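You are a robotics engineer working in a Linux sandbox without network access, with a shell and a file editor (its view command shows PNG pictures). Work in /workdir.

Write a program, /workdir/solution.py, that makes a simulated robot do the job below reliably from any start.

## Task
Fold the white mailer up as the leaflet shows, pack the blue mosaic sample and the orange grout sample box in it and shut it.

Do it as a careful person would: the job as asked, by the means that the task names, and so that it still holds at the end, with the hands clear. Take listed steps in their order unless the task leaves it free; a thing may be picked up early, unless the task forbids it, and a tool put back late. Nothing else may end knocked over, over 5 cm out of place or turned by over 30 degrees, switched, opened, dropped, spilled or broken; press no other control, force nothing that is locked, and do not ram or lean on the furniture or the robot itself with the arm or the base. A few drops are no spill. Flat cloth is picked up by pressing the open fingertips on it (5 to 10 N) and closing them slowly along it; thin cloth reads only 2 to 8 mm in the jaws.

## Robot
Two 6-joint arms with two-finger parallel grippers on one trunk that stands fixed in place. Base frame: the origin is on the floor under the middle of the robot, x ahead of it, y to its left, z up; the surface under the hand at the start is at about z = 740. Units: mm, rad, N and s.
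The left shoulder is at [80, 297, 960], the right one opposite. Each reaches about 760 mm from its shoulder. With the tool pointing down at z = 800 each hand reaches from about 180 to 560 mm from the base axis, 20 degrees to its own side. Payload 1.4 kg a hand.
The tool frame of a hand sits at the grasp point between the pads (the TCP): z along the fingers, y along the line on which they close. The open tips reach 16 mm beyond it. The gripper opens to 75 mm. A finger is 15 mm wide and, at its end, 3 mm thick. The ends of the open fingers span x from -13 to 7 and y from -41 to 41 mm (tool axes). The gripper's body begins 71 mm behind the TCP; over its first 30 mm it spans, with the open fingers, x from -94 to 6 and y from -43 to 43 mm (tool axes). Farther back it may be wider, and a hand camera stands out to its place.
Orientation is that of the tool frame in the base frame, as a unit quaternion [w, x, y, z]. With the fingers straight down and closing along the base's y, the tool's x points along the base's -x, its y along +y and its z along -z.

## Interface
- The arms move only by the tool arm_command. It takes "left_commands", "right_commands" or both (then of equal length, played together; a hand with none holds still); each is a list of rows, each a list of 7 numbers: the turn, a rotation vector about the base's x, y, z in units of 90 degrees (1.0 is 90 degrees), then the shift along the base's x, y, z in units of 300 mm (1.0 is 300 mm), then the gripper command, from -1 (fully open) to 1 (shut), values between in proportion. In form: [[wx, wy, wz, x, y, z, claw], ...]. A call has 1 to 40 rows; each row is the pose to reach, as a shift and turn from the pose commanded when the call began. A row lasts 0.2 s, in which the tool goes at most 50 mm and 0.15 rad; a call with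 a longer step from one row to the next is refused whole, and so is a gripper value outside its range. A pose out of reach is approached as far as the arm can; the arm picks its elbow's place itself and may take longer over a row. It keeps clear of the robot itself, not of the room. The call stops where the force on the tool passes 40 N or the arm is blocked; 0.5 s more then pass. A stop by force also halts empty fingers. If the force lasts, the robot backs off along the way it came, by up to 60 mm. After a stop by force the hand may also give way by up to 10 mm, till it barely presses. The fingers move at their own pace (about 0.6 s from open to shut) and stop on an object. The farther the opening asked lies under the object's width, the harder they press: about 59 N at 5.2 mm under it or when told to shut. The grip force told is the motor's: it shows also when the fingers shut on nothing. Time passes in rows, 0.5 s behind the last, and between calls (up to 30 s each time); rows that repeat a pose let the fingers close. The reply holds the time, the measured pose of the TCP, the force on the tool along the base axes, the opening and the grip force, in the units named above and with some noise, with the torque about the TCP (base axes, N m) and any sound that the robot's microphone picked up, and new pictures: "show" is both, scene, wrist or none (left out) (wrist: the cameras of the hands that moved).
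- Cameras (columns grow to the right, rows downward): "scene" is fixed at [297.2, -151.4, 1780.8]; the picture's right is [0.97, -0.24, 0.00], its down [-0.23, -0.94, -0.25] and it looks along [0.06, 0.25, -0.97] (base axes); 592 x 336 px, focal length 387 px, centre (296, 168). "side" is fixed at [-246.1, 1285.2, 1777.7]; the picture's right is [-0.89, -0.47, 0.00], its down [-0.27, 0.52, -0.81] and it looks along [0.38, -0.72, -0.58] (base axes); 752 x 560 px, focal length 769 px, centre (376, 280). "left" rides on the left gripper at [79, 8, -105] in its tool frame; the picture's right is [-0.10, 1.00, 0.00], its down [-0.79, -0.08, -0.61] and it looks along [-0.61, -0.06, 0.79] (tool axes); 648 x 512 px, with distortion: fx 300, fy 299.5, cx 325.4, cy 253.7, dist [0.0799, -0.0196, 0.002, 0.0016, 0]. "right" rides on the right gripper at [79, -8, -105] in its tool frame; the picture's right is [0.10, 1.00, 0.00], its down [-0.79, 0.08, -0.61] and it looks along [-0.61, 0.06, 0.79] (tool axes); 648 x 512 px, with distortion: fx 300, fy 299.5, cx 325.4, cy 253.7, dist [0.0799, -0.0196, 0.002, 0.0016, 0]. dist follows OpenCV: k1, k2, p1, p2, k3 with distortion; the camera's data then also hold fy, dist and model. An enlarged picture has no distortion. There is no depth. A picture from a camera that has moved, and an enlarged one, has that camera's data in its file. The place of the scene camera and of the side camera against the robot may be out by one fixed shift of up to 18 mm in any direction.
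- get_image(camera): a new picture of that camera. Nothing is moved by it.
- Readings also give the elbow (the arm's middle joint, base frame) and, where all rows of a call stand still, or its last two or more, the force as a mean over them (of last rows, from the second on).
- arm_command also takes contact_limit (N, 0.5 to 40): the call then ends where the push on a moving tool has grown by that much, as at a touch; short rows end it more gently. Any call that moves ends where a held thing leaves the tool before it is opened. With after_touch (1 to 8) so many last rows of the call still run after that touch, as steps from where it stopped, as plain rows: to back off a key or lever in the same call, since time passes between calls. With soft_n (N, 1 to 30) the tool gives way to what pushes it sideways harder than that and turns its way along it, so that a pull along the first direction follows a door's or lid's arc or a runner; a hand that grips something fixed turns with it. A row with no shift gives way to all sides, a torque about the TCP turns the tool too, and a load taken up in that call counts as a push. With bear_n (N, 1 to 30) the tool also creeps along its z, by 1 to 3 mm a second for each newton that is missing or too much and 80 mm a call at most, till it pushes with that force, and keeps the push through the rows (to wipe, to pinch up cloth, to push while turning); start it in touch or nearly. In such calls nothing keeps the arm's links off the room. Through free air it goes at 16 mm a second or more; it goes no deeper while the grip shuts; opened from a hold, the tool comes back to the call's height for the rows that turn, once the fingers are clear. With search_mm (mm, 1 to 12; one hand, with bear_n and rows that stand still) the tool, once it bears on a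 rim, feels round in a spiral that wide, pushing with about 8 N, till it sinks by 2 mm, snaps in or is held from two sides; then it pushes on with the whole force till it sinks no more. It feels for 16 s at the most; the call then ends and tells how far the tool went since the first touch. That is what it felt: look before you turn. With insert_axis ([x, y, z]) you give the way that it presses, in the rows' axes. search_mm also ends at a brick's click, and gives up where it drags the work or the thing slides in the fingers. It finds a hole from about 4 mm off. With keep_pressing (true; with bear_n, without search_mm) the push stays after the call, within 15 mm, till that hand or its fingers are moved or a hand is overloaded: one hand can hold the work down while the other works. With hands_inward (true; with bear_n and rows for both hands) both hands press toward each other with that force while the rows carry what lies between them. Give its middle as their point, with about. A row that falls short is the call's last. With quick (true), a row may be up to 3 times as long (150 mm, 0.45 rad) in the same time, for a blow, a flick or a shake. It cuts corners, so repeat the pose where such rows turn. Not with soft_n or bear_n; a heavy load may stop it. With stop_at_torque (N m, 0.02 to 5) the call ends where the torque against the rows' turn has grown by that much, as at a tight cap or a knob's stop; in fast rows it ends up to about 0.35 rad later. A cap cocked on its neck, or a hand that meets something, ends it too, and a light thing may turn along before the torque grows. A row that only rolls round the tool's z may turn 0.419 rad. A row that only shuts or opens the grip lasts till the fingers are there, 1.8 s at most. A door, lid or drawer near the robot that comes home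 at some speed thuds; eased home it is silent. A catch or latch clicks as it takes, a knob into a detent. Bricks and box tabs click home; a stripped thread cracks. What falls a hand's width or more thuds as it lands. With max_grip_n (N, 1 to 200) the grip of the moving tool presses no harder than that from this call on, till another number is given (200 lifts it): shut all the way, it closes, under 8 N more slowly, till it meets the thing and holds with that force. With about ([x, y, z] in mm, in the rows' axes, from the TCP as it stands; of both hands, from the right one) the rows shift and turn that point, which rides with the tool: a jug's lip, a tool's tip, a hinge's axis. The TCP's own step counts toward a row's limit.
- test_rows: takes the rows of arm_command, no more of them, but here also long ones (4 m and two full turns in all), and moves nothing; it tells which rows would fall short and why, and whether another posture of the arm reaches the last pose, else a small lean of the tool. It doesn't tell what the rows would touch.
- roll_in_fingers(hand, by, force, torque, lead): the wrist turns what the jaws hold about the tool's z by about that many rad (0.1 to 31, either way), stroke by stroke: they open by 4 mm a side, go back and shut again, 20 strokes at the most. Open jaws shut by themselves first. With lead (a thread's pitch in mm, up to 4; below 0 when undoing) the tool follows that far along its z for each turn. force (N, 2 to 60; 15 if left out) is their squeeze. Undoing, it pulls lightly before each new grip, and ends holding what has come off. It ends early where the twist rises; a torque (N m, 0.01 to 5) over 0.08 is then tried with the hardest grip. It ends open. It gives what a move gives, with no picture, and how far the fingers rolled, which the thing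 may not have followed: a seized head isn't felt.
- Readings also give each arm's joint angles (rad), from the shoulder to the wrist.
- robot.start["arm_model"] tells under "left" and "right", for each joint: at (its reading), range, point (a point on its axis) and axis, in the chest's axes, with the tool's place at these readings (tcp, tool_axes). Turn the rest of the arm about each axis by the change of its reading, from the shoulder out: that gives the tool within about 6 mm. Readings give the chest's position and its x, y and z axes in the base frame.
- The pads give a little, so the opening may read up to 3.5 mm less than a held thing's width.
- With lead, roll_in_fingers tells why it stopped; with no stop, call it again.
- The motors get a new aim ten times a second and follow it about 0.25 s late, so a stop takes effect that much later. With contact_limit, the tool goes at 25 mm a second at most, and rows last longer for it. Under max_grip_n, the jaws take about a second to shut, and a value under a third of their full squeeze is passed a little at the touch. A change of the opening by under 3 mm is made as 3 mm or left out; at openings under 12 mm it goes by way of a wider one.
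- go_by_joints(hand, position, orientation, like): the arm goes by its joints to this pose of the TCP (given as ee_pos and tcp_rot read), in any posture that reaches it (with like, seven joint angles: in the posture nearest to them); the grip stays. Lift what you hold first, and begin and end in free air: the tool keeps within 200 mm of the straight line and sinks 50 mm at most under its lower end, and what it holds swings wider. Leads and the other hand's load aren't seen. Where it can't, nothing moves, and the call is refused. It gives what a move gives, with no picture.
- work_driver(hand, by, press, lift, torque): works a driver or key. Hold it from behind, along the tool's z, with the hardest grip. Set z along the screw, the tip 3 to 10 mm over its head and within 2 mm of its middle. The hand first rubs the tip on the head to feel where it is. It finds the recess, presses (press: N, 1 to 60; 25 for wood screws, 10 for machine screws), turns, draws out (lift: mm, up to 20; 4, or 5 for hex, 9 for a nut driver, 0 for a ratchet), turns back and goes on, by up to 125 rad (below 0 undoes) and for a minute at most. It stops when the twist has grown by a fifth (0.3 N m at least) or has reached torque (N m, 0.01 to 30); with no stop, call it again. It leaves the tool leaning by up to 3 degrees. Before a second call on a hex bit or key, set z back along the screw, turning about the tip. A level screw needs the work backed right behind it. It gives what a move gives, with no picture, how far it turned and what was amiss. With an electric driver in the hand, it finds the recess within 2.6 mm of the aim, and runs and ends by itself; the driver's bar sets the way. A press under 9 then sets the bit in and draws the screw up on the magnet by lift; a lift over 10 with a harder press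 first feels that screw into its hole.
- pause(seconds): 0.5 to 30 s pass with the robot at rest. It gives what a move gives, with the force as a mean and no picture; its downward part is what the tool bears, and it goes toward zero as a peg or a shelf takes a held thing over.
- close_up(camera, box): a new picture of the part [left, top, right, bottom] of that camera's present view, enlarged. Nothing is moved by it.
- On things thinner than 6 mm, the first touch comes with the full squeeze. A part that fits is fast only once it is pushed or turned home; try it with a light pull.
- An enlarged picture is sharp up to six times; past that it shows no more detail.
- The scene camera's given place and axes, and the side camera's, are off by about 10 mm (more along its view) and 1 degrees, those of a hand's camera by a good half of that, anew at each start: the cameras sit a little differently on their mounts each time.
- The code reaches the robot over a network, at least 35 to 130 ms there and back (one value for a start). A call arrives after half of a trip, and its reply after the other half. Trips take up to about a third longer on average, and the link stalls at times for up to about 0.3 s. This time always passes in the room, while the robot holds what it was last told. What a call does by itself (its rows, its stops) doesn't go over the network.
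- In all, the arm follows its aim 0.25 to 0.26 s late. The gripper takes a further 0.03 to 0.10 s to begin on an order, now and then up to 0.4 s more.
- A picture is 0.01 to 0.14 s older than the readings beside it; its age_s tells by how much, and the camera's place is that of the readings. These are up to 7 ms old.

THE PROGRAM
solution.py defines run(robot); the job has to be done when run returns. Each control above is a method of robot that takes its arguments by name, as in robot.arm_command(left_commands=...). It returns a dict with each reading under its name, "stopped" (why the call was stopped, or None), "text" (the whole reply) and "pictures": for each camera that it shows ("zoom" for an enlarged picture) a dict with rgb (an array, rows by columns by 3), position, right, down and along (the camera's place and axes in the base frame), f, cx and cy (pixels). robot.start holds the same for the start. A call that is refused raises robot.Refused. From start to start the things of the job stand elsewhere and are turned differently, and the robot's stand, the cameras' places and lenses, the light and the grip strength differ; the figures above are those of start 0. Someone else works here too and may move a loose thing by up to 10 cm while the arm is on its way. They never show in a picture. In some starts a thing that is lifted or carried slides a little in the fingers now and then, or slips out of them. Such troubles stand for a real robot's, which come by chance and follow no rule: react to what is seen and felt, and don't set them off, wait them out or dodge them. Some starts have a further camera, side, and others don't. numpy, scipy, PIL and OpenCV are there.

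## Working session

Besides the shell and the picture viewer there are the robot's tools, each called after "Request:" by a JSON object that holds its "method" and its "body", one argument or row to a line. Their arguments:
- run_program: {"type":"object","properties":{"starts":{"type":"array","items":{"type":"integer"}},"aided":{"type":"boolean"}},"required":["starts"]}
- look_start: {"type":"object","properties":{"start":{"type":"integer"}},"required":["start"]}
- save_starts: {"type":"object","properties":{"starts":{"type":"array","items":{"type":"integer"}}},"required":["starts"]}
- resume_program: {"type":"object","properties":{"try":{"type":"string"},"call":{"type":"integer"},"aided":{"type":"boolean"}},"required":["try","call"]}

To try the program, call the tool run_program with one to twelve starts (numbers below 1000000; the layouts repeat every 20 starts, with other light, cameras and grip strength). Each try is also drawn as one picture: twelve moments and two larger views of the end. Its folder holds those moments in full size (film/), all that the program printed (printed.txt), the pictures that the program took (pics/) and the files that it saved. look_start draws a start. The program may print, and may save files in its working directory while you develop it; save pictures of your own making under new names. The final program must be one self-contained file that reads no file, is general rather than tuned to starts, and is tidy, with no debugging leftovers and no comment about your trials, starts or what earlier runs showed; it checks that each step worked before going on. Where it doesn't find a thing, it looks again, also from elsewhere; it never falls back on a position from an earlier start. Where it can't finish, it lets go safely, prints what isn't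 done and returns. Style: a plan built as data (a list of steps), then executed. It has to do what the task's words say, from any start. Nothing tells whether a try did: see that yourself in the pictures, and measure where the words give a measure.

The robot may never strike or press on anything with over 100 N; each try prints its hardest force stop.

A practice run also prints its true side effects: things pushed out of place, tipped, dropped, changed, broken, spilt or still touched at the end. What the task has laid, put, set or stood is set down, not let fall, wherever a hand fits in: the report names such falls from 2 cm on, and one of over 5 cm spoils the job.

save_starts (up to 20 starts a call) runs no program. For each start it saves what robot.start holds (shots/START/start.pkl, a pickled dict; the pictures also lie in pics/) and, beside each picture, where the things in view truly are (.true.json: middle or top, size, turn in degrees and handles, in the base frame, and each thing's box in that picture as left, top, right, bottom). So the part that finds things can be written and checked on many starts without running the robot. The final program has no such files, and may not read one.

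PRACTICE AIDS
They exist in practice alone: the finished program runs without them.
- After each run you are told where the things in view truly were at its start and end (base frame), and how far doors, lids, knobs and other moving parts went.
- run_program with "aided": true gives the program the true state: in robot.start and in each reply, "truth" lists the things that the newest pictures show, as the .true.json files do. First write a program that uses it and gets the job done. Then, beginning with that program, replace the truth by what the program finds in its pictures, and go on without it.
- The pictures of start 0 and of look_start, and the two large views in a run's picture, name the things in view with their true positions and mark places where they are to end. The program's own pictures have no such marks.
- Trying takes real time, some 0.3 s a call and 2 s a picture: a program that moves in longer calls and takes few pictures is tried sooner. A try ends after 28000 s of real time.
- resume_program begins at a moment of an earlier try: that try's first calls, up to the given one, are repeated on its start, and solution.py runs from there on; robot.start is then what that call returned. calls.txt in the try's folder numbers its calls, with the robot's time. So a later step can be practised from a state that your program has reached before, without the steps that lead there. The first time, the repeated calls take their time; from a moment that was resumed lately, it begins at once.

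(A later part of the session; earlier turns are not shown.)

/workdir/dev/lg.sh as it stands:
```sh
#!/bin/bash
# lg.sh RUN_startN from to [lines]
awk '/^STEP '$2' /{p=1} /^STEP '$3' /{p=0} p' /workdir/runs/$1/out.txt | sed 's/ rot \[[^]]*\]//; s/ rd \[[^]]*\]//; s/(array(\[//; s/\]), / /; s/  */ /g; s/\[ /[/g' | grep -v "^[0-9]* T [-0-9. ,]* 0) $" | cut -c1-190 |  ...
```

```bash
cd /workdir/dev; cat close.py plan.py dev3.py
```

```text
# ---------------------------------------------------------------- packing and shutting

LEAN = -25


class Grasp:
    """How a hand holds a sample by its long sides: how far its tips lie ahead of the middle and over the foot, and its lean."""

    def __init__(self, lean):
        self.ahead, self.over, self.lean = -8.0, 6.5, lean

    def pose(self, state, lift=0.0, pitch=0.0, roll=0.0):
        """The hand's pose for a sample that lies as in state, lifted and with its far end pitched up."""
        spot = Mailer(state[:3])
        return spot.at(self.ahead, 0, state[3] - TABLE + self.over + lift), spot.axes(self.lean - pitch, roll, 180)

    def state(self, tip, R):
        heading = math.degrees(math.atan2(-R[0, 1], R[1, 1]))
        return vec(*(tip - rz(heading) @ vec(self.ahead, 0, 0))[:2], heading, tip[2] - self.over)


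def is_packed(bench, name):
    """Whether the sample lies on its part of the floor, clear of the tuck flap and the wings."""
    kind, state = SAMPLES[name], bench.samples[name]
    x, y, z = bench.mailer.locate(state[[0, 1, 3]])
    reach = np.abs(rz(state[2] - bench.mailer.place[2])) @ kind.size / 2
    return x - reach[0] > -60 and x + reach[0] < 67 and abs(y - kind.across) < 15 and z < 12


def pick(bench, side, name):
    """Takes a sample, if there is room with the lean that the hand needs later under the lid."""
    hand, kind, state = bench.hands[side], SAMPLES[name], bench.samples[name]
    jaws = kind.size[1] + 17
    ways = sorted((0, 180, -180), key=lambda turn: abs(state[2] + turn - 60))
    lean, roll, turn = bench.choose(side, product((LEAN, -10, 5), (0, 8, -8), ways), lambda lean, roll, turn: [
        (*Grasp(lean).pose(state + (0, 0, turn, 0), lift, 0, roll), jaws, bench.mailer) for lift in (0, 30, 60)], ("samples", "floor"), 6)
    grasp = Grasp(lean)
    bench.fly(side, *grasp.pose(state + (0, 0, turn, 0), 60, 0, roll), jaws)
    seen = bench.spot_sample(side, name, state)
    if seen is None:
        raise Trouble("the %s is not where it was" % name)
    state = bench.samples[name] = seen + (0, 0, turn, 0)
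    for lift, step in ((22, 20), (0, 8)):
        bench.go(side, grasp.pose(state, lift, 0, roll), step=step)
        bench.settle(side)
    bench.go(side, (None, None, 0), rest=5, max_grip_n=kind.grip)
    bench.note("sample grip", side)  #dev
    if abs(hand.gap - kind.size[1]) > 5:
        raise Trouble("the %s is not between the fingers" % name)
    bench.load = side, grasp
    bring(bench, side, name, grasp.pose(state, 25, 0, roll))


def bring(bench, side, name, *poses, step=25):
    """Carries the sample through these poses of the hand."""
    hand, kind = bench.hands[side], SAMPLES[name]
    try:
        bench.go(side, *[(*pose, None, kind.weight * UP) for pose in poses], step=step, tries=0)
    finally:
        bench.samples[name] = bench.load[1].state(*hand.pose())
    if abs(hand.gap - kind.size[1]) > 6:
        raise Trouble("the %s has slipped out" % name)


def pack(bench, side, name):
    """Carries a sample low up to the mailer, lifts it over the wall and sets it down on the floor."""
    kind = SAMPLES[name]

    def spot(x, y, z):
        return vec(*bench.mailer.at(x, y, 0)[:2], bench.mailer.place[2], TABLE + z)

    if not bench.load:
        if bench.attempt:
            bench.seek_sample(side, name, vec(*bench.samples[name][:2], TABLE + 8))
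        if is_packed(bench, name):
            return
        pick(bench, side, name)
    grasp, (x, y, heading, height) = bench.load[1], bench.samples[name]
    pitch, lever = grasp.lean - LEAN, kind.size[0] / 2 + grasp.ahead
    clear = 78 + lever * sind(pitch)
    if bench.mailer.locate(vec(x, y, 0))[1] < -150:
        bring(bench, side, name, grasp.pose(spot(0, -195, height - TABLE + 5)), grasp.pose(spot(-10, -170, clear), 0, pitch))
    else:
        bring(bench, side, name, grasp.pose(vec(x, y, heading, TABLE + clear), 0, pitch))
    bench.look(visits=(0, 0))
    bring(bench, side, name, *[grasp.pose(spot(x, kind.across, clear), 0, pitch) for x in (-15, 4)])
    seen = None if pitch else bench.spot_sample(side, name, bench.samples[name])
    if seen is not None:
        slid = bench.samples[name] - seen
        back = slid[:2] @ bench.mailer.way(1, 0, 0)[:2]
        grasp.ahead += back * (abs(back) > 4)
        grasp.over += min(slid[3], 8) * (slid[3] > 4)
    bench.note("over the box %s" % vars(grasp), side); bench.truth("over", ["scene"])  #dev

    def resting(angle, lift=0.0):
        """The near end on the floor, the far end still pitched up by that angle."""
        x = 4 - lever + lever * cosd(angle) - grasp.over * sind(angle)
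        return grasp.pose(spot(x, kind.across, CARD + lever * sind(angle)), lift, pitch)

    for lift in (72, 10):
        bring(bench, side, name, resting(pitch, lift), step=15)
        bench.settle(side)
    bench.go(side, (*resting(pitch, -0.5), None, NO_PUSH), step=4, rest=2)
    bench.track(side, [(*resting(a), None, 0.12 * kind.grip * DOWN) for a in np.arange(pitch - 5, -1, -5)], 0.25 * kind.grip, rest=1)
    bench.note("set down", side)  #dev
    bench.let_go(side, kind.size[1] + 12, bench.mailer.way(-12, 0, 85))
    bench.forget(side)
    bench.samples[name] = spot(4, kind.across, CARD)
    seen = bench.spot_sample(side, name, bench.samples[name])
    bench.look()
    if seen is not None:
        bench.samples[name] = seen
    if seen is None or not is_packed(bench, name):
        raise Trouble("the %s does not lie in its place" % name)


def pin_wall(bench, side):
    """Holds the mailer down with the fingertips on top of that side wall."""
    mailer, s = bench.mailer, SIGN[side]
    spot = mailer.at(0, s * 100, 67)
    R = mailer.axes(*bench.choose(side, product((0, -15), (s * 30, s * 38), (180, 180 + s * 30, 180 + s * 60)), lambda *option: [
        (spot, mailer.axes(*option), 0, mailer.but({"lid": a})) for a in (0, 30, 60)], [side + " " + name for name in ("outer", "top", "inner")]))
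    bench.approach(side, spot + 30 * UP, R, 0)
    spot = bench.mailer.at(0, s * 100, 67)
    bench.go(side, (spot + 6 * UP,), step=15)
    bench.settle(side)
    bench.go(side, (spot, None, None, mailer.way(0, -2 * s, -20)), rest=2)
    bench.note("pin", side)  #dev
    if bench.hands[side].pose()[0][2] < spot[2] - 8:
        raise Trouble("the %s wall is not under the fingers" % side)


def fold_wing(bench, side):
    """One finger pushes the wing round while the other backs the lid, so far that the wing springs back only to square."""
    bench.look()
    mailer, name = bench.mailer, side + " wing"
    crease, first = Crease(mailer, name), mailer.angles[name]

    def stop(angle, lean, yaw):
        stage = mailer.but({name: angle})
        forward, inward = crease.ray(90 - yaw), crease.ray(180 - yaw)
        R = frame(sind(lean) * inward - cosd(lean) * crease.along, cosd(lean) * inward + sind(lean) * crease.along)
        pusher = crease.at(199, 40, angle, -2) - forward * np.interp(angle, (40, 100), (3.5, 0))
        gap = max(0, (pusher - crease.origin) @ crease.up + np.interp(angle, (95, 115), (6, 1.5)))
        force = folding(stage, name, 40)
        backing = -min(0, force @ crease.up) * crease.up
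        return pusher - forward * gap / 2, R, gap, wrench((forward * gap / 2, force), (-forward * gap / 2, backing)), stage

    def entry(*option):
        tip, R, gap = stop(first, *option)[:3]
        wider = 10 * (first > 20)
        tip = tip - 13 * crease.ray(first + 90) - wider / 2 * crease.up
        return tip - (45 + wider) * R[:, 2], tip, R, gap + wider

    angles = [a for a in (10, 30, 50, 70, 90, 105, 120, 135, 147, 157) if a > first + 3]
    option = bench.choose(side, product((55, 62, 48), (0, 6, -6, 12)), lambda *option: [
        (tip, R, gap, stage) for tip, R, gap, _, stage in (stop(a, *option) for a in angles[::-2])]
        + [(tip, *entry(*option)[2:], mailer) for tip in entry(*option)[:2]], (name, "lid"), 16)
    outside, behind, R, gap = entry(*option)
    bench.fly(side, outside, R, gap, max_grip_n=200)
    bench.go(side, (behind,), step=20, rest=0)
    bench.track(side, [stop(a, *option)[:4] for a in angles], 2, step=12)
    bench.wait(5)
    bench.note("wing", side); bench.truth("wing", ["scene"])  #dev
    tip, R, gap, _, _ = stop(100, *option)
    bench.go(side, (stop(135, *option)[0], R, stop(135, *option)[2], NO_PUSH), (tip, R, gap + 14), step=12)
    bench.go(side, (tip - 60 * R[:, 2],), step=20, rest=0)
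    bench.look({name: 95})
    if bench.mailer.angles[name] < 86:
        raise Trouble("the %s does not stay in" % name)


def flap_stop(mailer, angle, lid, along, lean, flip, torque=0.0):
    """The stop of a hand that holds the flap at that angle and bears down along the lid."""
    stage = mailer.but({"flap": angle, "lid": lid})
    crease = Crease(stage, "flap")
    tip, twist = crease.at(along, 36, angle), torque * cross(crease.out, crease.up)
    push = wrench((crease.at(along, 0) - tip, -6 * crease.out - crease.up * torque / 124)) + np.r_[0, 0, 0, twist]
    return tip, crease.axes(angle - 90, lean, flip), None, push, stage


def take_flap(bench, side, later=()):
    """Steadies the lid by its tuck flap, with room to turn to the later (flap, lid) angles; a hand that held it before lets go."""
    hand, mailer, s = bench.hands[side], bench.mailer, SIGN[side]
    now, lid = mailer.angles["flap"], mailer.angles["lid"]
    option = bench.choose(side, product((s * 66, s * 73), (s * 62, s * 72, s * 80, s * 88, s * 50), (-1, 1)), lambda *option: [
        (tip - back * R[:, 2], R, CARD, stage) for back in (0, 50)
        for tip, R, _, _, stage in (flap_stop(mailer, *key, *option) for key in [(now, lid), *later * (back == 0)])],
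        ("flap",), 22)
    tip, R = flap_stop(mailer, now, lid, *option)[:2]
    bench.fly(side, tip - 50 * R[:, 2], R, 46)
    bench.go(side, (tip,), step=20)
    bench.settle(side)
    bench.go(side, (None, None, 0), rest=3, max_grip_n=200)
    bench.note("flap grip", side)  #dev
    if hand.gap < 1:
        raise Trouble("the flap is not between the fingers")
    if bench.flap_hold:
        leave_flap(bench, OTHER[side])
    bench.flap_hold = side, option
    bench.go(side, flap_stop(mailer, now, lid, *option)[:4])


def leave_flap(bench, side):
    if bench.flap_hold:
        bench.go(side, (None, None, None, NO_PUSH), rest=0)
        bench.let_go(side, 30, -60 * bench.hands[side].pose()[1][:, 2])
        bench.forget(side)


def fold_flap(bench, side):
    """Turns the tuck flap in the jaws, only so far that it stays springy and holds the lid later."""
    mailer = bench.mailer
    spring, angles = Crease(mailer, "flap").stiffness, [a for a in range(8, 129, 20) if a > mailer.angles["flap"]]
    take_flap(bench, side, [(a, -a / 8) for a in angles[::-2]])
    option = bench.flap_hold[1]
    bench.go(side, *[flap_stop(mailer, a, -a / 8, *option, spring * (17 + 0.4 * a))[:4] for a in angles], step=12, turn=5)
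    bench.wait(6)
    bench.note("flap", side); bench.truth("flap", ["scene"])  #dev
    bench.go(side, *[flap_stop(mailer, a, (60 - a) / 6, *option, spring * (a - 75))[:4] for a in (105, 90, 75)], step=12, turn=5)
    leave_flap(bench, side)
    bench.look({"flap": 75, "lid": -2})
    if bench.mailer.angles["flap"] < 62:
        raise Trouble("the flap does not stay folded")


def astride(mailer, slope, lean):
    """Tool axes with the jaws across the lid's front crease; the finger nearer the robot stands lower by slope degrees."""
    crease = Crease(mailer, "flap")
    return crease.axes(crease.angle_of(mailer.way(cosd(slope), 0, sind(slope))), lean, -1)


def tip_lid(bench, side):
    """Pushes the lid half way down, so that its wings enter and it stays leaning over the mailer."""
    mailer = bench.mailer
    upright = 90 - mailer.angles["back"]

    def stop(angle, lean):
        stage = mailer.but({"lid": angle + upright})
        R = astride(mailer, max(0, angle - 20), lean)
        return tip_on(stage, "lid", 0, 103, R), R, 0, folding(stage, "lid", 103), stage

    first = mailer.angles["lid"] - upright
    angles = [a for a in (8, 16, 24, 32, 40) if a > first] + [48]
    lean, = bench.choose(side, product((-45, -52, -38)), lambda lean: [
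        (tip, R, 0, stage) for tip, R, _, _, stage in (stop(a, lean) for a in (first, *angles))], ("lid", "flap"), 22)
    tip, R = stop(first - 7, lean)[:2]
    bench.fly(side, tip - 55 * R[:, 2], R, 0)
    bench.go(side, (tip,), step=20, rest=0)
    bench.track(side, [stop(a, lean)[:4] for a in angles], 2.5, step=12)
    bench.wait(3)
    bench.go(side, *[(*stop(a, lean)[:3], NO_PUSH) for a in (36, 22)], step=12, rest=0)
    bench.let_go(side, 0, 50 * UP)
    bench.look({"lid": 26 + upright})
    if bench.mailer.angles["lid"] - upright < 15:
        raise Trouble("the lid does not lean over the mailer")


def shut_lid(bench, side):
    """One finger tucks the flap in behind the front wall while the other leads the lid down and then presses it home."""
    hand, mailer = bench.hands[side], bench.mailer
    upright, rest = 90 - mailer.angles["back"], mailer.angles["flap"]

    def stop(lid, flap, press, lean):
        stage = mailer.but({"lid": lid + upright, "flap": 90 if press else flap})
        crease = Crease(stage, "flap")
        reach = 28 if press else np.clip((3 - 36 * cosd(lid + flap)) / cosd(lid), 10, 28)
        first, second = crease.at(0, -reach, 0, -CARD / 2), crease.at(0, 36, flap, -CARD / 2)
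        tucking = crease.ray(flap + 90) * crease.stiffness * min(1.3 * (flap - rest), flap - rest + 8) / 36
        leading = press or max(0, 4 * (lid - start[0]) + 30 - np.linalg.norm(tucking) * (36 + 124 * cosd(flap))) / (124 - reach)
        if press:
            second, tucking = first + mailer.way(-40 * cosd(flap), 0, 40 * sind(flap)), 0 * UP
        R, half = crease.axes(crease.angle_of(second - first) + 180, lean, -1), (second - first) / 2
        push = wrench((-half, crease.up * leading), (half, tucking))
        return first + half + 6 * abs(sind(lean)) * crease.ray(crease.angle_of(half) - 90), R, 2 * np.linalg.norm(half), push, stage

    start = mailer.angles["lid"] - upright, rest, 0
    course = [(start[0] + t * (54 - start[0]), rest + u * (113 - rest), 0) for t, u in ((0.2, 0.24), (0.4, 0.48), (0.6, 0.72), (0.8, 0.9), (1, 1))]
    course += [(59, 114, 0), (64, 114, 0), (68, 108, 0), (71, -20, 3), (75, 0, 3)]
    home = [(82, 10, 4), (88, 12, 5), (90, 12, 10), (90, 12, 16)]
    if start[0] > 70:
        start, course, home = (min(start[0], 88), 10, 3), [], [key for key in home if key[0] >= min(start[0], 90)]
    lean, = bench.choose(side, product((-45, -52, -38)), lambda lean: [
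        (tip, R, gap, stage) for tip, R, gap, _, stage in (stop(*key, lean) for key in [start, *course[::2], *home[::2]])], ("lid", "flap"), 22)
    tip, R, gap, _, _ = stop(*start, lean)
    bench.fly(side, tip + 35 * UP, R, gap + 4)
    bench.go(side, (tip + 8 * UP,), step=15)
    bench.settle(side)
    bench.track(side, [stop(*key, lean)[:4] for key in course[:-2]], 3.5, step=12, rest=1)
    bench.track(side, [stop(*key, lean)[:4] for key in course[-2:] + home], 2, step=12, rest=1)
    bench.wait(8)
    bench.note("lid pressed", side)  #dev
    bench.let_go(side, hand.gap, 60 * UP)
    bench.park(side)
    bench.look({"lid": 90 + upright}, 2, (1, 2))
    if bench.mailer.angles["lid"] - upright < 84:
        raise Trouble("the lid does not stay shut")


# ---------------------------------------------------------------- the plan

# hold: the hand that steadies the mailer during the step, and how it takes hold again should it have lost it.
Step = namedtuple("Step", "text hand action args hold", defaults=((), None))
BY_FRONT, BY_SIDE, BY_PIN = ("right", take_wall), ("left", take_side), ("left", pin_wall)
BLUE, ORANGE = SAMPLES

# Places are (x, y, heading) of the mailer's floor, chosen so that the hands reach what comes next.
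PLAN = [
    Step("find the flat mailer", "left", calibrate),
    Step("find the samples", "right", find_samples),
    Step("lift a back ear", "left", pinch_ear, ("back",)),
    Step("raise the back wall", "left", raise_wall, ("back", 56, (459, 256, -13))),
    Step("crease the back wall", "right", bend_back_wall),
    Step("lift a front ear", "left", pinch_ear, ("front",)),
    Step("raise the front wall", "left", raise_wall, ("front", 42, (400, 235, 10))),
    Step("hold the front wall upright", "right", take_wall, ((400, 225, 0),)),
    Step("fold the left back ear in", "left", fold_ear, ("back",), BY_FRONT),
    Step("fold the left front ear in", "left", fold_ear, ("front",), BY_FRONT),
    Step("stand the back wall upright", "left", stand_back_wall, (), BY_FRONT),
    Step("fold and lock the left side", "left", fold_side, (), BY_FRONT),
    Step("hold the left side", "left", hold_side),
    Step("turn the right ears to the right hand", "left", slide, ((395, 255, -2),), BY_SIDE),
    Step("fold the right back ear in", "right", fold_ear, ("back",), BY_SIDE),
    Step("fold the right front ear in", "right", fold_ear, ("front",), BY_SIDE),
    Step("turn the right side to the right hand", "left", slide, ((400, 235, 17),), BY_SIDE),
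    Step("fold and lock the right side", "right", fold_side, (), BY_SIDE),
    Step("let go of the right side", "right", release),
    Step("slide the mailer to the samples", "left", slide, ((376, 98, 14),), BY_SIDE),
    Step("let go of the left side", "left", release),
    Step("pack the " + BLUE, "right", pack, (BLUE,)),
    Step("pack the " + ORANGE, "right", pack, (ORANGE,)),
    Step("hold the left side", "left", take_side),
    Step("bring the tuck flap within reach", "left", slide, ((400, 215, 10),), BY_SIDE),
    Step("lean the left hand clear of the flap", "left", lean_back, (), BY_SIDE),
    Step("fold the tuck flap", "right", fold_flap, (), BY_SIDE),
    Step("bring the wings within reach", "left", slide, ((374, 100, 5),), BY_SIDE),
    Step("steady the lid from the right", "right", take_flap, (), BY_SIDE),
    Step("let go of the left side", "left", release),
    Step("fold the left wing", "left", fold_wing, (), ("right", take_flap)),
    Step("steady the lid from the left", "left", take_flap),
    Step("fold the right wing", "right", fold_wing, (), ("left", take_flap)),
    Step("let go of the lid", "left", leave_flap),
    Step("hold the mailer down", "left", pin_wall),
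    Step("lead the wings in", "right", tip_lid, (), BY_PIN),
    Step("tuck the flap in and shut the lid", "right", shut_lid, (), BY_PIN),
]
ATTEMPTS = 4


def recover(bench, step):
    """After a trouble: frees the working hand, unless it still carries something, and looks how things stand."""
    hand = bench.hands[step.hand]
    if hand.gap > 1 and not hand.is_free() and (bench.load or step.hold and step.hold[0] == step.hand):
        bench.anchor(step.hand)
    else:
        bench.withdraw(step.hand)
    if bench.corrections:
        bench.look(moved=10)


def prepare(bench, step):
    """Sees that the mailer is held as the step needs it and that an idle hand is out of the way."""
    if step.hold:
        side, take = step.hold
        if bench.hands[side].is_free() or (bench.hands[side].gap < 1 and take is not pin_wall):
            for each in SHOULDER:
                bench.withdraw(each)
            bench.look(moved=10)
            take(bench, side)
    if bench.hands[OTHER[step.hand]].is_free():
        bench.park(OTHER[step.hand])


def perform(bench, step):
    """Tries a step a few times; returns whether it worked."""
    for bench.attempt in range(ATTEMPTS):
        try:
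            if bench.attempt:
                recover(bench, step)
            prepare(bench, step)
            step.action(bench, step.hand, *step.args)
            return True
        except Trouble as trouble:
            print("%s: %s" % (step.text, trouble))
    return False


def run(robot):
    bench, left = Bench(robot), list(PLAN)
    try:
        while left and perform(bench, left[0]):
            del left[0]
    finally:
        for side in sorted(SHOULDER, key=lambda side: not bench.hands[side].is_free()):
            with suppress(Trouble):
                bench.withdraw(side)
        print("Not done: " + "; ".join(step.text for step in left) if left else "The mailer is folded, packed and shut.")


import pickle, base64, zlib, builtins, traceback, time
np.set_printoptions(precision=1,suppress=True,linewidth=190)
def print(*a,**k):
    with open('out.txt','a') as f: builtins.print(*a,file=f)
KEYS={'front wall':'front','back wall':'back','lid':'lid','tuck flap':'flap','lid flap':'flap','flap':'flap'}
for _s in('left','right'): KEYS.update({_s+' front ear':_s+' front ear',_s+' back ear':_s+' back ear',_s+' outer wall':_s+' outer',_s+' wall top':_s+' top',_s+' inner wall':_s+' inner',_s+' lid wing':_s+' wing'})
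def abbr(k): return ''.join(w[0] for w in k.split()).upper()+('l' if k=='flap' else '')
def jpg(pic): return {**pic,'rgb':cv2.imencode('.png',pic['rgb'])[1]}
class Dev(Bench):
    n=0; verbose=False; bias=None; k=0
    def call(s,name,**a):
        r=Rig.call(s,name,**a); s.n+=1; s.now=r.get('t') or getattr(s,'now',0)
        if name in('arm_command','pause'):
            s.T={}
            odd=[l[:150] for l in r['text'].split('\n') if l and not l.startswith(('left_','right_','t:','chest','left joints','right joints','stops so far'))]
            if odd: print('TEXT',s.n,odd)
        s.T={**getattr(s,'T',{}),**{t['name']:t for t in r.get('truth',[])}}
        return r
    def choose(s,side,*a,**k):
        o=Bench.choose(s,side,*a,**k); print('   choose',side,'%.0f'%s.chosen[0],s.chosen[1:]); return o
    def note(s,tag,side):
        x=s.hands[side]; p,R=x.pose(); B=rz(s.mailer.place[2])
        print(s.n,'  ',tag,side[0],'tip',B.T@(p-s.mailer.at(0,0,0)),'err',B.T@(p-x.goal[0]),'rot',np.degrees(B.T@rotvec(R@x.goal[1].T)),'F',B.T@x.felt(),'rd',B.T@x.force,'gap',x.gap,'grip',x.grip)
    def peek(s,tag,side):
        if s.verbose: s.note(tag,side); s.truth('',['scene'])
    def true(s):
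        T=getattr(s,'T',{}); ang={KEYS.get(n[13:],n):t['now'] for n,t in T.items() if 'now' in t and n[13:] in KEYS}; m=T.get('white mailer')
        if not m: return None,ang
        place=vec(*m['centre'][:2],m['yaw']+90)
        if s.bias is None and s.corrections: s.bias=s.mailer.place-place; s.pivot=place[:2].copy(); print('BIAS',s.bias)
        if s.bias is None: return place,ang
        return vec(*s.toframe(vec(*place[:2],0))[:2],place[2]+s.bias[2]),ang
    def toframe(s,p):
        o=vec(*s.pivot,0); return o+vec(*s.bias[:2],0)+rz(s.bias[2])@(vec(*p)-o)
    def truth(s,tag='',cams=None):
        if 'MOCK' in globals() or 'truth' not in s.reply and 'truth' not in s.robot.start: return
        s.fixed_view('scene',s.mailer.at(30,0,70),430); place,ang=s.true(); m=s.T.get('white mailer')
        was=getattr(s,'was',{}); print(s.n,'   T',tag,'' if place is None else (place-s.mailer.place,m['tilt']),' '.join('%s=%.1f'%(abbr(k),v) for k,v in sorted(ang.items()) if abs(v-was.get(k,0))>1.5)); s.was={**was,**ang}
    def looked(s,views,prior,moved,expect,fit):
        place,ang=s.true(); m=mailer_of(fit.state); was=getattr(s,'was',{})
        print(s.n,'t=%.0f look'%s.now,len(views),'%d/%d'%(fit.found.sum(),fit.sought.sum()),m.place,'err',None if place is None else m.place-place,'dbt %.1f'%fit.doubt[:2].max(),
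              ' '.join('%s=%.0f(%s)'%(abbr(k),m.angles[k],'%.0f'%ang[k] if k in ang else '?')+('~%.0f'%fit.doubt[slot(k)] if k in expect else '') for k in NAMES[1:] if k in expect or abs(m.angles[k]-ang.get(k,m.angles[k]))>3.5 or abs(m.angles[k]-prior[slot(k)])>5))
        s.was={**was,**ang}; s.dump('look',views,prior=prior,moved=moved,expect=dict(expect),state=fit.state,true=(place,ang))
    def dump(s,tag,views,**d):
        pickle.dump(dict(views=[(jpg(v.pic),v.eye,v.axes,np.column_stack([v.centres+v.eye,v.radii]),v.doubt) for v in views],mailer=state_of(s.mailer),**d),open('%s_%03d.pkl'%(tag,s.n),'wb'))
    def spotted(s,name,views,prior,fit):
        t=s.T.get(name); e=None
        if t and s.bias is not None: p=s.toframe(t['centre']); e=vec(*(fit.state[:2]-p[:2]),(fit.state[2]-t['yaw']-s.bias[2]+90)%180-90,fit.state[3]-p[2]+SAMPLES[name].size[2]/2)
        print(s.n,'   spot',name[:4],'%d/%d'%(fit.found.sum(),fit.sought.sum()),fit.state,'err',e,t and t['tilt']); s.dump('spot',views,name=name,prior=prior,state=fit.state,err=e)
    def shot(s,side,shot):
        if not shot: print(s.n,'no shot',side)
    def save(s):
        d={k:v for k,v in s.__dict__.items() if k not in('robot','reply','hands','T','mailer','cameras')}; blank=lambda p:{**p,'rgb':p['rgb'].shape}
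        d['load']=s.load and (s.load[0],vars(s.load[1]))
        d['hands']={h:{**x.__dict__,'pic':blank(x.pic)} for h,x in s.hands.items()}; d['mailer']=state_of(s.mailer); d['cameras']={k:blank(v) for k,v in s.cameras.items()}
        pickle.dump(d,open('state_%02d.pkl'%s.k,'wb'))
def restore(robot,d):
    g=Dev.__new__(Dev); g.__dict__.update(d); g.robot=robot; g.reply=robot.start; g.mailer=mailer_of(d['mailer']); full=lambda p:{**p,'rgb':np.zeros(p['rgb'],np.uint8)}
    if g.load: x=Grasp(0); vars(x).update(g.load[1]); g.load=g.load[0],x
    g.cameras={k:full(v) for k,v in d['cameras'].items()}; g.hands={}
    for h,v in d['hands'].items():
        x=Hand.__new__(Hand); x.__dict__.update(v); x.pic=full(x.pic); g.hands[h]=x
    return g
UNTIL=99; VERBOSE=()
def run(robot):
    if 'STATE' in globals():
        g=restore(robot,pickle.loads(zlib.decompress(base64.b64decode(STATE))))
        if 'MOCK' not in globals():
            was={h:x.q for h,x in g.hands.items()}; g.wait(0.5)
            off=max(np.abs(x.q-was[h]).max() for h,x in g.hands.items()); print('resume off %.3f'%off); assert off<0.04
    else: g=Dev(robot)
    try:
        while g.k<min(len(PLAN),UNTIL):
            g.save(); print('STEP',g.k,PLAN[g.k].text,'call',g.n); g.verbose=g.k in VERBOSE
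            if not perform(g,PLAN[g.k]): print('FAILED',g.k); break
            if g.k==0 and 'MOCK' not in globals(): print('misfit',*['%.2f'%x.misfit for x in g.hands.values()],{k:(v[0],np.degrees(rotvec(v[1]))) for k,v in g.corrections.items()},'leaflet %.0f'%g.leaflet)
            g.k+=1
        g.save()
        if g.k<UNTIL:
            for side in sorted(SHOULDER,key=lambda side: not g.hands[side].is_free()): g.withdraw(side)
            g.truth('end'); print('END',g.k,'t=%.0f'%g.now,'cpu %.0f'%time.process_time())
    except Exception as e: print(traceback.format_exc()[-700:])
```

```bash
cd /workdir/dev; ./lg.sh 077_start37 4 5 40; echo ......; ./lg.sh 077_start37 8 99 60
```

```text
STEP 4 crease the back wall call 110
 choose right 15 ('reach', (-106, 103, -69))
116 wing grip r tip [116.6 -107.3 87.6] err [-1.5 -1.3 -1.5] F [0.2 -0. -0.3] gap 2.0 grip 59.6
 choose left 18 ('lid', (-35, 15, 225))
122 t=169 look 2 286/356 [450.7 254.9 -12.8] err [0.1 0.6 0.4] dbt 1.4 F=-2(1) B=54(53)~1
TEXT 134 ['stopped in row 3 (right hand): the arm was blocked; the commanded pose is now the measured one']
135 T held -10.1, 1.6, 1.6 2) B=140.3 LBE=-13.6 L=7.4 RBE=-11.7
136 back r tip [67.1 -100.1 97.8] err [-0.2 7.2 -4.4] F [1.7 2.3 -7.4] gap 2.0 grip 59.9
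137 T -11. , 6.6, 4.6 2) B=86.4 L=-2.0 RBE=-1.7 RO=1.9 RW=1.0
142 t=197 look 3 411/481 [435.6 262.4 -9. ] err [-3.1 0.8 0.2] dbt 1.2 B=76(77)~0 L=-0(-1)~1 LBE=-3(?) RBE=-3(1)
crease the back wall: the back wall does not stay up
145 t=204 look 2 349/380 [437.2 262.3 -9. ] err [-1.5 0.7 0.2] dbt 1.5 
 choose right 13 ('reach', (-106, 103, -69))
151 wing grip r tip [86.5 -104.9 90.5] err [-1.9 1.1 -11.1] F [1.8 3.5 -0.3] gap 2.0 grip 60.2
 choose left 17 ('flap', (-35, 15, 225))
155 t=221 look 2 333/372 [437.4 261.4 -9. ] err [-1.3 0.9 0.2] dbt 1.4 B=76(77)~0 RW=3(-2)
TEXT 164 ['stopped in row 3 (right hand): the arm was blocked; the commanded pose is now the measured one']
165 T held -1.6, 8.2, 1.8 0) B=138.6 LBE=-10.3 L=5.3 RBE=-8.7 RW=1.7
166 back r tip [65.4 -95.2 93.9] err [-1.1 9.7 0.8] F [1.2 0.4 -6.5] gap 2.0 grip 60.0
167 T -6.6, 6.3, 3.8 1) B=88.6 L=-3.5 RBE=-1.8
172 t=246 look 3 408/472 [425.7 269.2 -6.2] err [-3.1 0.4 0. ] dbt 1.1 B=78(78)~0 L=-0(-1)~1 LBE=-3(?) RBE=-5(-2)
crease the back wall: the back wall does not stay up
175 t=252 look 2 348/373 [427.8 269. -6.2] err [-1. 0.2 0. ] dbt 1.5 
 choose right 14 ('reach', (-106, 103, -69))
181 wing grip r tip [80.4 -102.2 93.2] err [-5.1 3.8 -9. ] F [1.5 1.2 1.1] gap 2.0 grip 60.2
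 choose left 15 ('flap', (-35, 15, 225))
185 t=269 look 2 335/371 [433.8 270.9 -6.7] err [-1.1 0.3 0.5] dbt 1.4 B=81(81)~0 RW=3(-1)
TEXT 195 ['stopped in row 3 (right hand): the arm was blocked; the commanded pose is now the measured one']
196 T held -9.7, 9. , 1.5 0) B=141.2 LBE=-14.6 L=6.2 RBE=-14.1 RW=2.6
197 back r tip [59.1 -96.6 80.2] err [-7.5 5.6 -14.4] F [2. 1.6 -6.3] gap 2.0 grip 59.9
198 T -18.7, 10.1, 4.5 2) B=84.9 L=-2.3 RBE=-6.0 RO=2.1
203 t=294 look 3 450/566 [412.8 280.9 -2.1] err [-2.3 -0.1 0. ] dbt 1.2 B=81(81)~0 L=-1(-1)~1 LBE=-4(?) RBE=-5(-4)
......
STEP 8 fold the left back ear in call 330
 choose left 15 ('table', (0, 0, 0))
342 T ear 0.6, -2.7, -0.8 0) B=71.8 LBE=150.7
349 t=494 look 3 323/417 [403.4 220. -1. ] err [-0.5 -0.2 0.2] dbt 0.9 B=72(?)~1 LBE=89(88)~0
STEP 9 fold the left front ear in call 349
 choose left 13 ('left back ear', (0, -7, -12))
361 T ear 0.5, 0.2, -0.2 0) LFE=166.0
368 t=516 look 3 312/379 [403.3 220. -0.7] err [-0.5 -0.3 0.4] dbt 1.0 LFE=98(98)~1
STEP 10 stand the back wall upright call 368
 choose left 24 ('left wing', (-27, 0, 270))
374 stood l tip [5.4 85. 46.6] err [-27.6 -15.6 -12.4] F [4.8 1.6 -4.6] gap 0.0 grip 45.7
375 T stood 0.5, 0.3, -0.4 0) LBE=74.3
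380 t=529 look 3 316/385 [403. 221. -0.8] err [-0.8 0.7 0.4] dbt 0.9 B=71(72)~1 LBE=75(74)
stand the back wall upright: the back wall does not stand upright
383 t=533 look 2 210/250 [403.9 221.1 -0.5] err [0. 0.8 0.7] dbt 1.5 
 choose left 24 ('left wing', (-27, 0, 270))
389 stood l tip [5.7 94.3 46.3] err [-28.2 -13. -12.7] F [6.1 0.7 -7.4] gap 0.0 grip 45.9
390 T stood -0. , -0.8, -0.7 0) LBE=71.0
395 t=545 look 3 304/370 [403. 221. -0.8] err [-0.8 0.8 0.4] dbt 1.0 B=71(72)~1
stand the back wall upright: the back wall does not stand upright
398 t=549 look 2 209/251 [403.6 221. -0.5] err [-0.3 0.7 0.7] dbt 1.5 
 choose left 22 ('left wing', (-27, 0, 270))
404 stood l tip [9.1 94.1 48.4] err [-25.2 -14.5 -10.7] F [5.2 1.3 -5.5] gap 0.0 grip 46.3
405 T stood 0.3, -0.7, -0.7 0) 
410 t=562 look 3 310/377 [402.9 220.8 -0.7] err [-0.9 0.6 0.5] dbt 1.0 B=70(71)~1
stand the back wall upright: the back wall does not stand upright
413 t=565 look 2 206/252 [403.6 220.9 -0.4] err [-0.2 0.6 0.8] dbt 1.5 
 choose left 22 ('left wing', (-27, 0, 270))
419 stood l tip [8.3 94. 46.6] err [-26.1 -14.8 -12.4] F [5. 1.4 -5.2] gap 0.0 grip 45.6
420 T stood 0.2, -0.6, -0.8 0) 
425 t=578 look 3 308/376 [402. 220.5 -0.7] err [-1.9 0.3 0.5] dbt 1.0 B=70(70)~1
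stand the back wall upright: the back wall does not stand upright
FAILED 10
430 T end 18.3, -29.6, 15.5 0) 
END 10 t=590 cpu 33
```

```bash
cd /workdir/dev; ./lg.sh 077_start26 4 5 20; ./lg.sh 077_start30 4 5 20; ./lg.sh 077_start22 4 5 20; ./lg.sh 076_start21 4 5 20;  ./lg.sh 076_start24 4 5 20; ./lg.sh 076_start28 4 5 20; cat /tmp/t4.py; cat pl.py
```

```text
STEP 4 crease the back wall call 109
 choose right 20 ('table', (-106, 103, -69))
112 wing grip r tip [117.2 -105.1 91. ] err [0.2 0.9 1.1] F [-0.1 -1.4 0.6] gap 2.1 grip 58.9
 choose left 19 ('lid', (-35, 15, 225))
117 t=172 look 1 199/211 [454.7 261.4 -14.6] err [-1. -0.2 0.5] dbt 2.0 B=56(54)~1
131 T held -0.9, 3.3, 2.5 0) B=148.4 LBE=-28.9 L=0.1 RBE=-28.6 RW=1.4
132 back r tip [68.3 -105. 107.1] err [0.7 0.1 1.7] F [-0.7 -1.7 -4.6] gap 2.1 grip 58.8
133 T -4. , 0.3, 1.5 1) B=88.0 LBE=-8.4 L=-2.4 RBE=-12.4
137 t=206 look 2 340/449 [450.2 262. -13. ] err [-0.6 0.3 0.1] dbt 1.6 B=88(86)~0 L=-2(-1)~1 LBE=-10(?)
STEP 4 crease the back wall call 109
 choose right 21 ('right wing', (-106, 103, -69))
115 wing grip r tip [117.9 -106.5 92.2] err [0.5 -0.5 2.6] F [0.4 0.3 0.2] gap 1.9 grip 57.3
 choose left 20 ('lid', (-35, 15, 225))
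121 t=174 look 2 335/372 [454.3 255.8 -12.4] err [-0.1 -0.5 0.4] dbt 1.5 B=56(54)~0
135 T held -4.9, 1.6, 0.6 0) B=149.9 LBE=-34.4 L=-1.2 RBE=-34.5
136 back r tip [65.6 -106.1 105.7] err [-2.1 0.4 -1.2] F [-0.8 -2.7 -4.3] gap 1.9 grip 56.9
137 T -7.9, 0.6, 1.6 1) B=86.4 LBE=-13.7 RBE=-15.7
142 t=209 look 3 486/664 [445.3 256. -10.8] err [-1.1 -0.4 0. ] dbt 1.2 B=86(86)~0 L=-1(-1)~1
STEP 4 crease the back wall call 106
 choose right 19 ('table', (-106, 103, -69))
112 wing grip r tip [117.4 -104.7 89.1] err [-1.6 1.3 0.5] F [0.5 0.3 -0.4] gap 2.1 grip 52.1
 choose left 20 ('lid', (-35, 15, 225))
118 t=165 look 2 354/409 [450. 259.2 -15.3] err [-0.4 -1.3 -0.6] dbt 1.4 B=54(53)~1
132 T held 0.4, 8.3, 2.6 0) B=149.2 LBE=-31.9 L=-1.0 RBE=-31.8
133 back r tip [68.1 -103.6 105.6] err [0.6 1.1 1.6] F [-1. -3. -3.8] gap 2.1 grip 52.0
134 T -4.6, 5.3, 2.6 1) B=87.6 RBE=-14.2
139 t=200 look 3 535/684 [444.4 262.5 -12.8] err [-1. -1.9 -0.1] dbt 1.3 B=88(87)~0 L=-2(-2)~1 LBE=-11(?)
STEP 4 crease the back wall call 109
 choose right 15 ('trunk', (-106, 103, -69))
114 wing grip r tip [115.4 -106.1 90.3] err [-1.4 -0.1 0.3] F [0.5 0.1 0.2] gap 2.0 grip 57.0
 choose left 21 ('lid', (-35, 15, 225))
120 t=161 look 2 344/386 [437.8 268. -16.5] err [0.1 -0.9 -0.3] dbt 1.5 B=54(54)~0 L=5(6)
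134 T held -2.3, 6.8, 2.3 0) B=141.1 LBE=-12.3 L=8.4 RBE=-10.8 RW=2.4
135 back r tip [65.7 -103.3 106.5] err [-1.7 2.8 2.5] F [-0.8 -3.1 -4.7] gap 2.0 grip 56.8
136 T -3.3, 4.8, 2.3 1) B=87.8 L=-1.6 RBE=-1.2
141 t=196 look 3 420/548 [436.8 270.9 -15.4] err [3.2 -1.9 -0.1] dbt 1.3 F=5(1) B=81(82)~1 L=-1(-1)~1 LBE=-15(-2) RBE=-17(-1)
STEP 4 crease the back wall call 103
 choose right 19 ('table', (-106, 103, -69))
109 wing grip r tip [115.4 -107.1 83.8] err [-2.6 -1.1 -5.4] F [0.3 -0.3 -1.1] gap 2.1 grip 50.7
 choose left 15 ('table', (-35, 15, 225))
114 t=164 look 1 169/186 [444.4 261.9 -12.7] err [-1. 0.8 0.6] dbt 2.0 B=55(54)~1
128 T held -3. , 0.2, -0.6 0) B=151.1 LBE=-38.8 L=-2.1 RBE=-38.8
129 back r tip [67.6 -106.8 99.4] err [0.6 0.3 1. ] F [-0.7 -1.7 -4.4] gap 2.1 grip 51.1
130 T -5. , 1.1, 1.4 1) B=86.6 RBE=-17.9
134 t=200 look 2 331/405 [438.4 263. -10.9] err [-1. -0. 0.3] dbt 1.4 B=87(86)~1 L=-1(-1)~1
STEP 4 crease the back wall call 115
 choose right 20 ('reach', (-106, 103, -69))
121 wing grip r tip [113.9 -106. 91. ] err [-2.1 0. 0.6] F [0.2 -0.3 -0.4] gap 2.1 grip 54.3
 choose left 17 ('table', (-35, 15, 225))
127 t=180 look 2 340/407 [442.5 261.7 -14.6] err [2. -0.9 -0.4] dbt 1.4 B=56(55)~0 L=4(5)
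141 T held -5.1, 3.8, 1.4 0) B=144.1 LBE=-19.0 RBE=-18.2 RW=1.8
142 back r tip [64.9 -103.2 106.1] err [-2.5 2.8 2.3] F [-0.7 -3.4 -4.2] gap 2.1 grip 54.4
143 T -6. , 2.8, 2.4 1) B=87.8 LBE=-2.3 L=-1.8 RBE=-6.8
148 t=216 look 3 488/652 [437.5 265.2 -12.8] err [1. 0.7 -0.5] dbt 1.2 B=84(84)~0 L=-2(-1)~1 LBE=-7(-2) RBE=-7(-7)
exec(open('/workdir/dev/pl.py').read())
def st(f):
    d=pickle.load(open(f,'rb'))
    for s,v in d['hands'].items(): g.hands[s].__dict__.update({k:x for k,x in v.items() if k!='pic'})
    g.mailer=mailer_of(d['mailer']); g.held=d['held']; return d
def rep(tag,side,tip,R,jaws,push):
    h=g.hands[side]; q=h.posture(tip,R); lead=jacobian(side,q).T@push/1000*(1+FLEX)/STIFFNESS
    a=off_trunk(side,q+lead,jaws,min(27,15+200*np.abs(lead).max())); b=arm_balls(side,q+lead,jaws); r=trunk_room(b); 
    p0,R0=chain(side,q)[:2]; p1,R1=chain(side,a)[:2]
    print(tag,'lead',np.round(lead,2).tolist(),'nudge',np.round(a-q-lead,2).tolist(),'off %.0f mm %.2f rad'%(np.linalg.norm(p1-p0),np.linalg.norm(rotvec(R1@R0.T))),'room free %.0f lead %.0f (r=%.0f)'%(trunk_room(arm_balls(side,q,jaws)).min(),r.min(),b[r.argmin(),3]))
st('/workdir/runs/077_start37/state_04.pkl')
for place in[(450.7,254.9,-12.8),(437,262,-9)]:
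  crease=Crease(Mailer(place),'back'); along,radius,lean=-107,103,-69
  for angle in(127,138,144,149):
    torque=1.75*angle+75+38*max(0,angle-136); hinge,across=crease.at(-90,63,angle),torque/63
    tip=crease.at(along,63,angle)+(radius-63)*crease.ray(angle); down=np.interp(angle,(70,95,110,130,150),(1,6,2*across,.9*across,.45*across))
    rep('bend %d %d'%(place[0],angle),'right',tip,crease.axes(angle-90,lean,-1),0,wrench((hinge-tip,across*crease.ray(angle+90)-down*crease.ray(angle))))
c=Crease(Mailer((398,233,17)),'right outer')
for F in(27,31): rep('old press %d'%F,'right',c.at(16,-3,0,10),c.axes(0,-47,-1),16,wrench((-55*c.along,F*DOWN)))
for F in(23,29): rep('new press %d'%F,'right',c.at(22,-3,0,17),c.axes(0,-47,-1),16,wrench((48*UP-62*c.along,F*(DOWN+.25*c.along))))
st('/workdir/runs/077_start22/state_16.pkl'); m=g.feel(); print(m.place, m.locate(g.hands['left'].pose()[0]))
for pl in[m.place,(400,235,17)]:
  for F in(3,12): t,R,_,p=g.holding(m.but(place=pl),F); rep('hold %d'%F,'left',t,R,0,p)
st('/workdir/runs/077_start26/state_16.pkl'); m=g.feel(); print(m.place, m.locate(g.hands['left'].pose()[0]))
for pl in[m.place,(400,235,17),(376,98,14)]:
  for F in(3,12): t,R,_,p=g.holding(m.but(place=pl),F); rep('hold %d'%F,'left',t,R,0,p)
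# offline planning on the current code: exec(open('pl.py').read())
exec(''.join(open('/workdir/dev/'+f).read() for f in('core.py','vis.py','rig.py','calib.py','box.py','see.py','job.py','eyes.py','folds.py','close.py','draw.py')))
import pickle
np.set_printoptions(precision=1,suppress=True,linewidth=200)
class _F: start=pickle.load(open('/workdir/shots/3/start.pkl','rb'))
g=Bench(_F); g.leaflet=640
def bal(side,tip,R,jaws):
    q=g.hands[side].posture(tip,R); return g.balls(side,q,jaws) if slack(q)>=0 else None
def worst(side,poses,touch=(),other=None,floor=-1e9):
    w=(1e9,'')
    for p in poses:
        w=min(w,g.margin(side,*p,touch,other))
        if w[0]<floor: break
    return round(float(w[0]),1),w[1]
def pic(m,arms,az=150,el=28,text='',**k):
    return draw(m,{s:(g.hands[s].posture(t,R),j) for s,(t,R,j) in arms.items()},az,el,text=text,**k)
sh=lambda n:n.replace('left ','l ').replace('right ','r ')[:10]
def best(side,opts,poses,touch,other=None):
    b=(-999,'',None)
    for o in opts:
        r=worst(side,poses(*o),touch,other,b[0])
        if r[0]>b[0]: b=(*r,o)
    return b
E4=lambda e,sides=('left','right'):{a+' '+b+' ear':e for a in sides for b in('front','back')}
```

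```bash
cd /workdir/runs/077_start37; ls | head -80 | tr '\n' ' '; echo; sed -n 128,140p calls.txt | cut -c1-260; ls film; for d in /workdir/runs/07[67]_start*; do echo ${d##*/}; awk '/^STEP 8 /{p=1} /^STEP 11 /{p=0} p' $d/out.txt | grep -E "stood|look" | sed 's/ rot \[[^]]*\]//; s/ rd \[[^]]*\]//; s/  */ /g' | cut -c1-150 | head -5; done
```

```text
calls.txt film film.png look_058.pkl look_071.pkl look_090.pkl look_094.pkl look_110.pkl look_122.pkl look_142.pkl look_145.pkl look_155.pkl look_172.pkl look_175.pkl look_185.pkl look_203.pkl look_209.pkl look_228.pkl look_232.pkl look_238.pkl look_257.pkl look_261.pkl look_267.pkl look_285.pkl look_291.pkl look_305.pkl look_312.pkl look_330.pkl look_349.pkl look_368.pkl look_380.pkl look_383.pkl look_395.pkl look_398.pkl look_410.pkl look_413.pkl look_425.pkl out.txt pics printed.txt solution.py spot_062.pkl spot_066.pkl state_00.pkl state_01.pkl state_02.pkl state_03.pkl state_04.pkl state_05.pkl state_06.pkl state_07.pkl state_08.pkl state_09.pkl state_10.pkl 
128 179.4 s arm_command
129 182.1 s arm_command
130 183.4 s arm_command
131 184.8 s arm_command
132 186.2 s arm_command
133 187.4 s arm_command
134 189.2 s arm_command
135 189.2 s close_up
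136 193.9 s arm_command
137 193.9 s close_up
138 195.6 s arm_command
139 197.0 s arm_command
140 197.0 s close_up
00_0s.png
01_27s.png
02_57s.png
03_93s.png
04_116s.png
05_156s.png
06_209s.png
07_259s.png
08_323s.png
09_403s.png
10_502s.png
11_590s.png
076_start21
226 t=314 look 3 471/514 [401.9 222.8 -0.4] err [-0.1 -1. -0.1] dbt 0.9 B=74(?)~0 LBE=92(92)~0
245 t=337 look 3 467/503 [401.4 222.3 -0.6] err [-0.6 -1.5 -0.3] dbt 0.9 LFE=91(91)~0
249 stood l tip [33.2 98.5 62. ] err [ 0.2 -0.6 3. ] F [-0.7 0.2 -3.2] gap 0.0 grip 41.3
250 T stood (array([0.6, 1.5, 0.3]), 0) B=92.1 LBE=95.3
255 t=346 look 3 369/418 [400.9 223.3 -0.5] err [-1.2 -0.5 -0.3] dbt 0.9 B=82(82)~0
076_start22
219 t=320 look 3 418/513 [403.6 225.2 -1.1] err [ 0.1 -0.1 -0.5] dbt 0.9 B=72(?)~0 LBE=90(90)~0
238 t=344 look 3 401/477 [403.6 224.8 -1.2] err [ 0.2 -0.4 -0.5] dbt 0.9 LFE=93(93)~0
243 stood l tip [31.8 98.4 61.3] err [-1.1 -1.5 2.4] F [-1. 0.4 -2.6] gap 0.0 grip 38.6
244 T stood (array([-0.2, 0.4, 0.5]), 0) B=92.1 LBE=93.5
249 t=355 look 3 359/442 [403.7 225.4 -1.1] err [ 0.2 0.1 -0.4] dbt 0.9 B=81(80)~0
076_start24
206 t=313 look 2 296/342 [400.2 226.7 -0.3] err [1.3 1.2 1. ] dbt 1.0 B=80(?)~1 LBE=93(92)~0
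224 t=338 look 2 287/324 [400.7 226.8 -0.5] err [1.8 1.3 0.8] dbt 1.0 LFE=92(92)~1
230 stood l tip [31.1 97.5 61.2] err [-1.8 -1.4 2.2] F [-1.1 0.4 -2. ] gap 0.0 grip 37.6
231 T stood (array([-1.8, -1.3, -0.8]), 0) B=92.1
235 t=350 look 2 224/280 [399.6 227.2 -0.5] err [0.7 1.7 0.8] dbt 1.0 B=89(89)~1
076_start26
210 t=318 look 2 287/331 [401.2 224.5 -0.4] err [ 0.1 -0.3 0.7] dbt 1.0 B=74(?)~1 LBE=93(92)~0
228 t=340 look 2 279/304 [400.9 224.3 -0.3] err [-0.2 -0.5 0.8] dbt 1.0 LFE=91(92)~1
232 stood l tip [32.7 97.8 60.9] err [-0.3 -1.2 2. ] F [-1.7 0.5 -1.1] gap 0.0 grip 0.1
233 T stood (array([ 0.2, 0.5, -0.8]), 0) B=92.1
237 t=350 look 2 203/246 [399.8 225.5 -0.3] err [-1.3 0.7 0.8] dbt 1.0 B=84(83)~1
076_start28
225 t=330 look 3 404/547 [400.3 217.9 -1.2] err [ 1.2 -0.1 0. ] dbt 0.9 B=75(?)~0 LBE=87(88)~0
244 t=354 look 3 405/530 [399.8 217.5 -1.3] err [ 0.7 0.5 -0.1] dbt 0.9 LFE=93(92)~0
247 stood l tip [ 32.9 100.4 61.1] err [-0. -0.7 2.2] F [-2. 0.3 -1.3] gap 0.0 grip 40.8
248 T stood (array([-0.7, -0.5, 0.1]), 0) B=92.1 LBE=91.3
253 t=363 look 3 337/451 [398.8 218.4 -1.2] err [-0.3 1.4 0. ] dbt 0.9 B=85(84)~0
076_start30
227 t=332 look 3 418/484 [401.3 218.5 -0.9] err [-0.9 -1.7 -0.1] dbt 0.9 B=74(?)~0 LFE=15(14) LBE=93(92)~0
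246 t=356 look 3 397/449 [401. 216.9 -0.7] err [-1.2 -1.3 0. ] dbt 0.9 LFE=92(92)~1
251 stood l tip [33.2 97.4 61.4] err [ 0.2 -1.3 2.5] F [-1.8 0.5 -1. ] gap 0.0 grip 39.7
252 T stood (array([ 0.2, 1.3, -0. ]), 0) B=92.1 LBE=95.2
257 t=368 look 3 319/384 [400.2 218.5 -0.7] err [-1. 0.3 0.1] dbt 1.0 B=84(84)~0
076_start37
076_start39
224 t=313 look 3 409/472 [401.3 216.1 -2.4] err [-0.5 -0.3 0.5] dbt 0.9 B=79(?)~1 LBE=88(88)~0
243 t=336 look 3 384/441 [401.6 216.2 -2.4] err [-0.1 -0.1 0.5] dbt 0.9 LFE=91(91)~0
247 stood l tip [ 33.2 101.1 62.5] err [ 0.2 -0. 3.5] F [-0.8 0.1 -2.5] gap 0.0 grip 36.4
248 T stood (array([-0.9, -0.9, -0.5]), 0) B=92.1 LBE=90.1
253 t=346 look 3 313/405 [400.8 216.7 -2.3] err [0.1 1.3 0.6] dbt 0.9 B=87(87)~1
077_start22
219 t=318 look 3 392/488 [398.9 219.5 -0.8] err [-0.7 0.3 -0.1] dbt 0.9 B=79(?)~0 LBE=90(90)~0
238 t=342 look 3 375/465 [398.9 218.6 -0.8] err [ 0.2 -0.6 -0.1] dbt 0.9 LFE=91(91)~0
241 stood l tip [ 33. 100.5 61.5] err [-0. 0.1 2.5] F [-0.3 0.1 -3.5] gap 0.0 grip 38.1
242 T stood (array([-0.2, 0.6, 0.1]), 0) B=92.1 LBE=92.2
247 t=352 look 3 324/431 [398.3 219.6 -0.6] err [-0.3 0.4 0.1] dbt 0.9 B=88(88)~0
077_start26
210 t=315 look 2 284/330 [403.3 224.2 -1. ] err [ 0.3 -0.4 0.1] dbt 1.0 B=79(?)~1 LFE=8(14) LBE=93(93)~0
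228 t=338 look 2 263/295 [403.5 224.1 -1. ] err [ 0.4 -0.5 0.1] dbt 1.0 LFE=92(92)~0
232 stood l tip [33.1 98.6 61.7] err [ 0.1 -0.2 2.7] F [-1. 0.2 -2.6] gap 0.0 grip 40.3
233 T stood (array([-0.4, 0.5, -0.1]), 0) B=92.1 LBE=94.6
237 t=347 look 2 185/235 [402.4 224.7 -0.8] err [-0.7 0. 0.3] dbt 1.0 B=87(87)~1
077_start30
221 t=322 look 3 407/494 [402.3 220.5 -1. ] err [-0.5 -0.6 -0.1] dbt 0.9 B=79(?)~0 LBE=91(91)~0
240 t=345 look 3 402/478 [402.1 220.9 -0.9] err [-0.8 0.8 0. ] dbt 0.9 LFE=92(91)~1
246 stood l tip [31.5 97.3 60.4] err [-1.4 -2.2 1.4] F [-2.1 0.7 -0.3] gap 0.0 grip 40.3
247 T stood (array([ 0.8, -0.8, -0. ]), 0) B=92.1
252 t=358 look 3 295/389 [401.8 221. -0.8] err [-1.1 0.9 0.1] dbt 1.0 B=88(88)~0
077_start37
349 t=494 look 3 323/417 [403.4 220. -1. ] err [-0.5 -0.2 0.2] dbt 0.9 B=72(?)~1 LBE=89(88)~0
368 t=516 look 3 312/379 [403.3 220. -0.7] err [-0.5 -0.3 0.4] dbt 1.0 LFE=98(98)~1
374 stood l tip [ 5.4 85. 46.6] err [-27.6 -15.6 -12.4] F [ 4.8 1.6 -4.6] gap 0.0 grip 45.7
375 T stood (array([ 0.5, 0.3, -0.4]), 0) LBE=74.3
380 t=529 look 3 316/385 [403. 221. -0.8] err [-0.8 0.7 0.4] dbt 0.9 B=71(72)~1 LBE=75(74)
```

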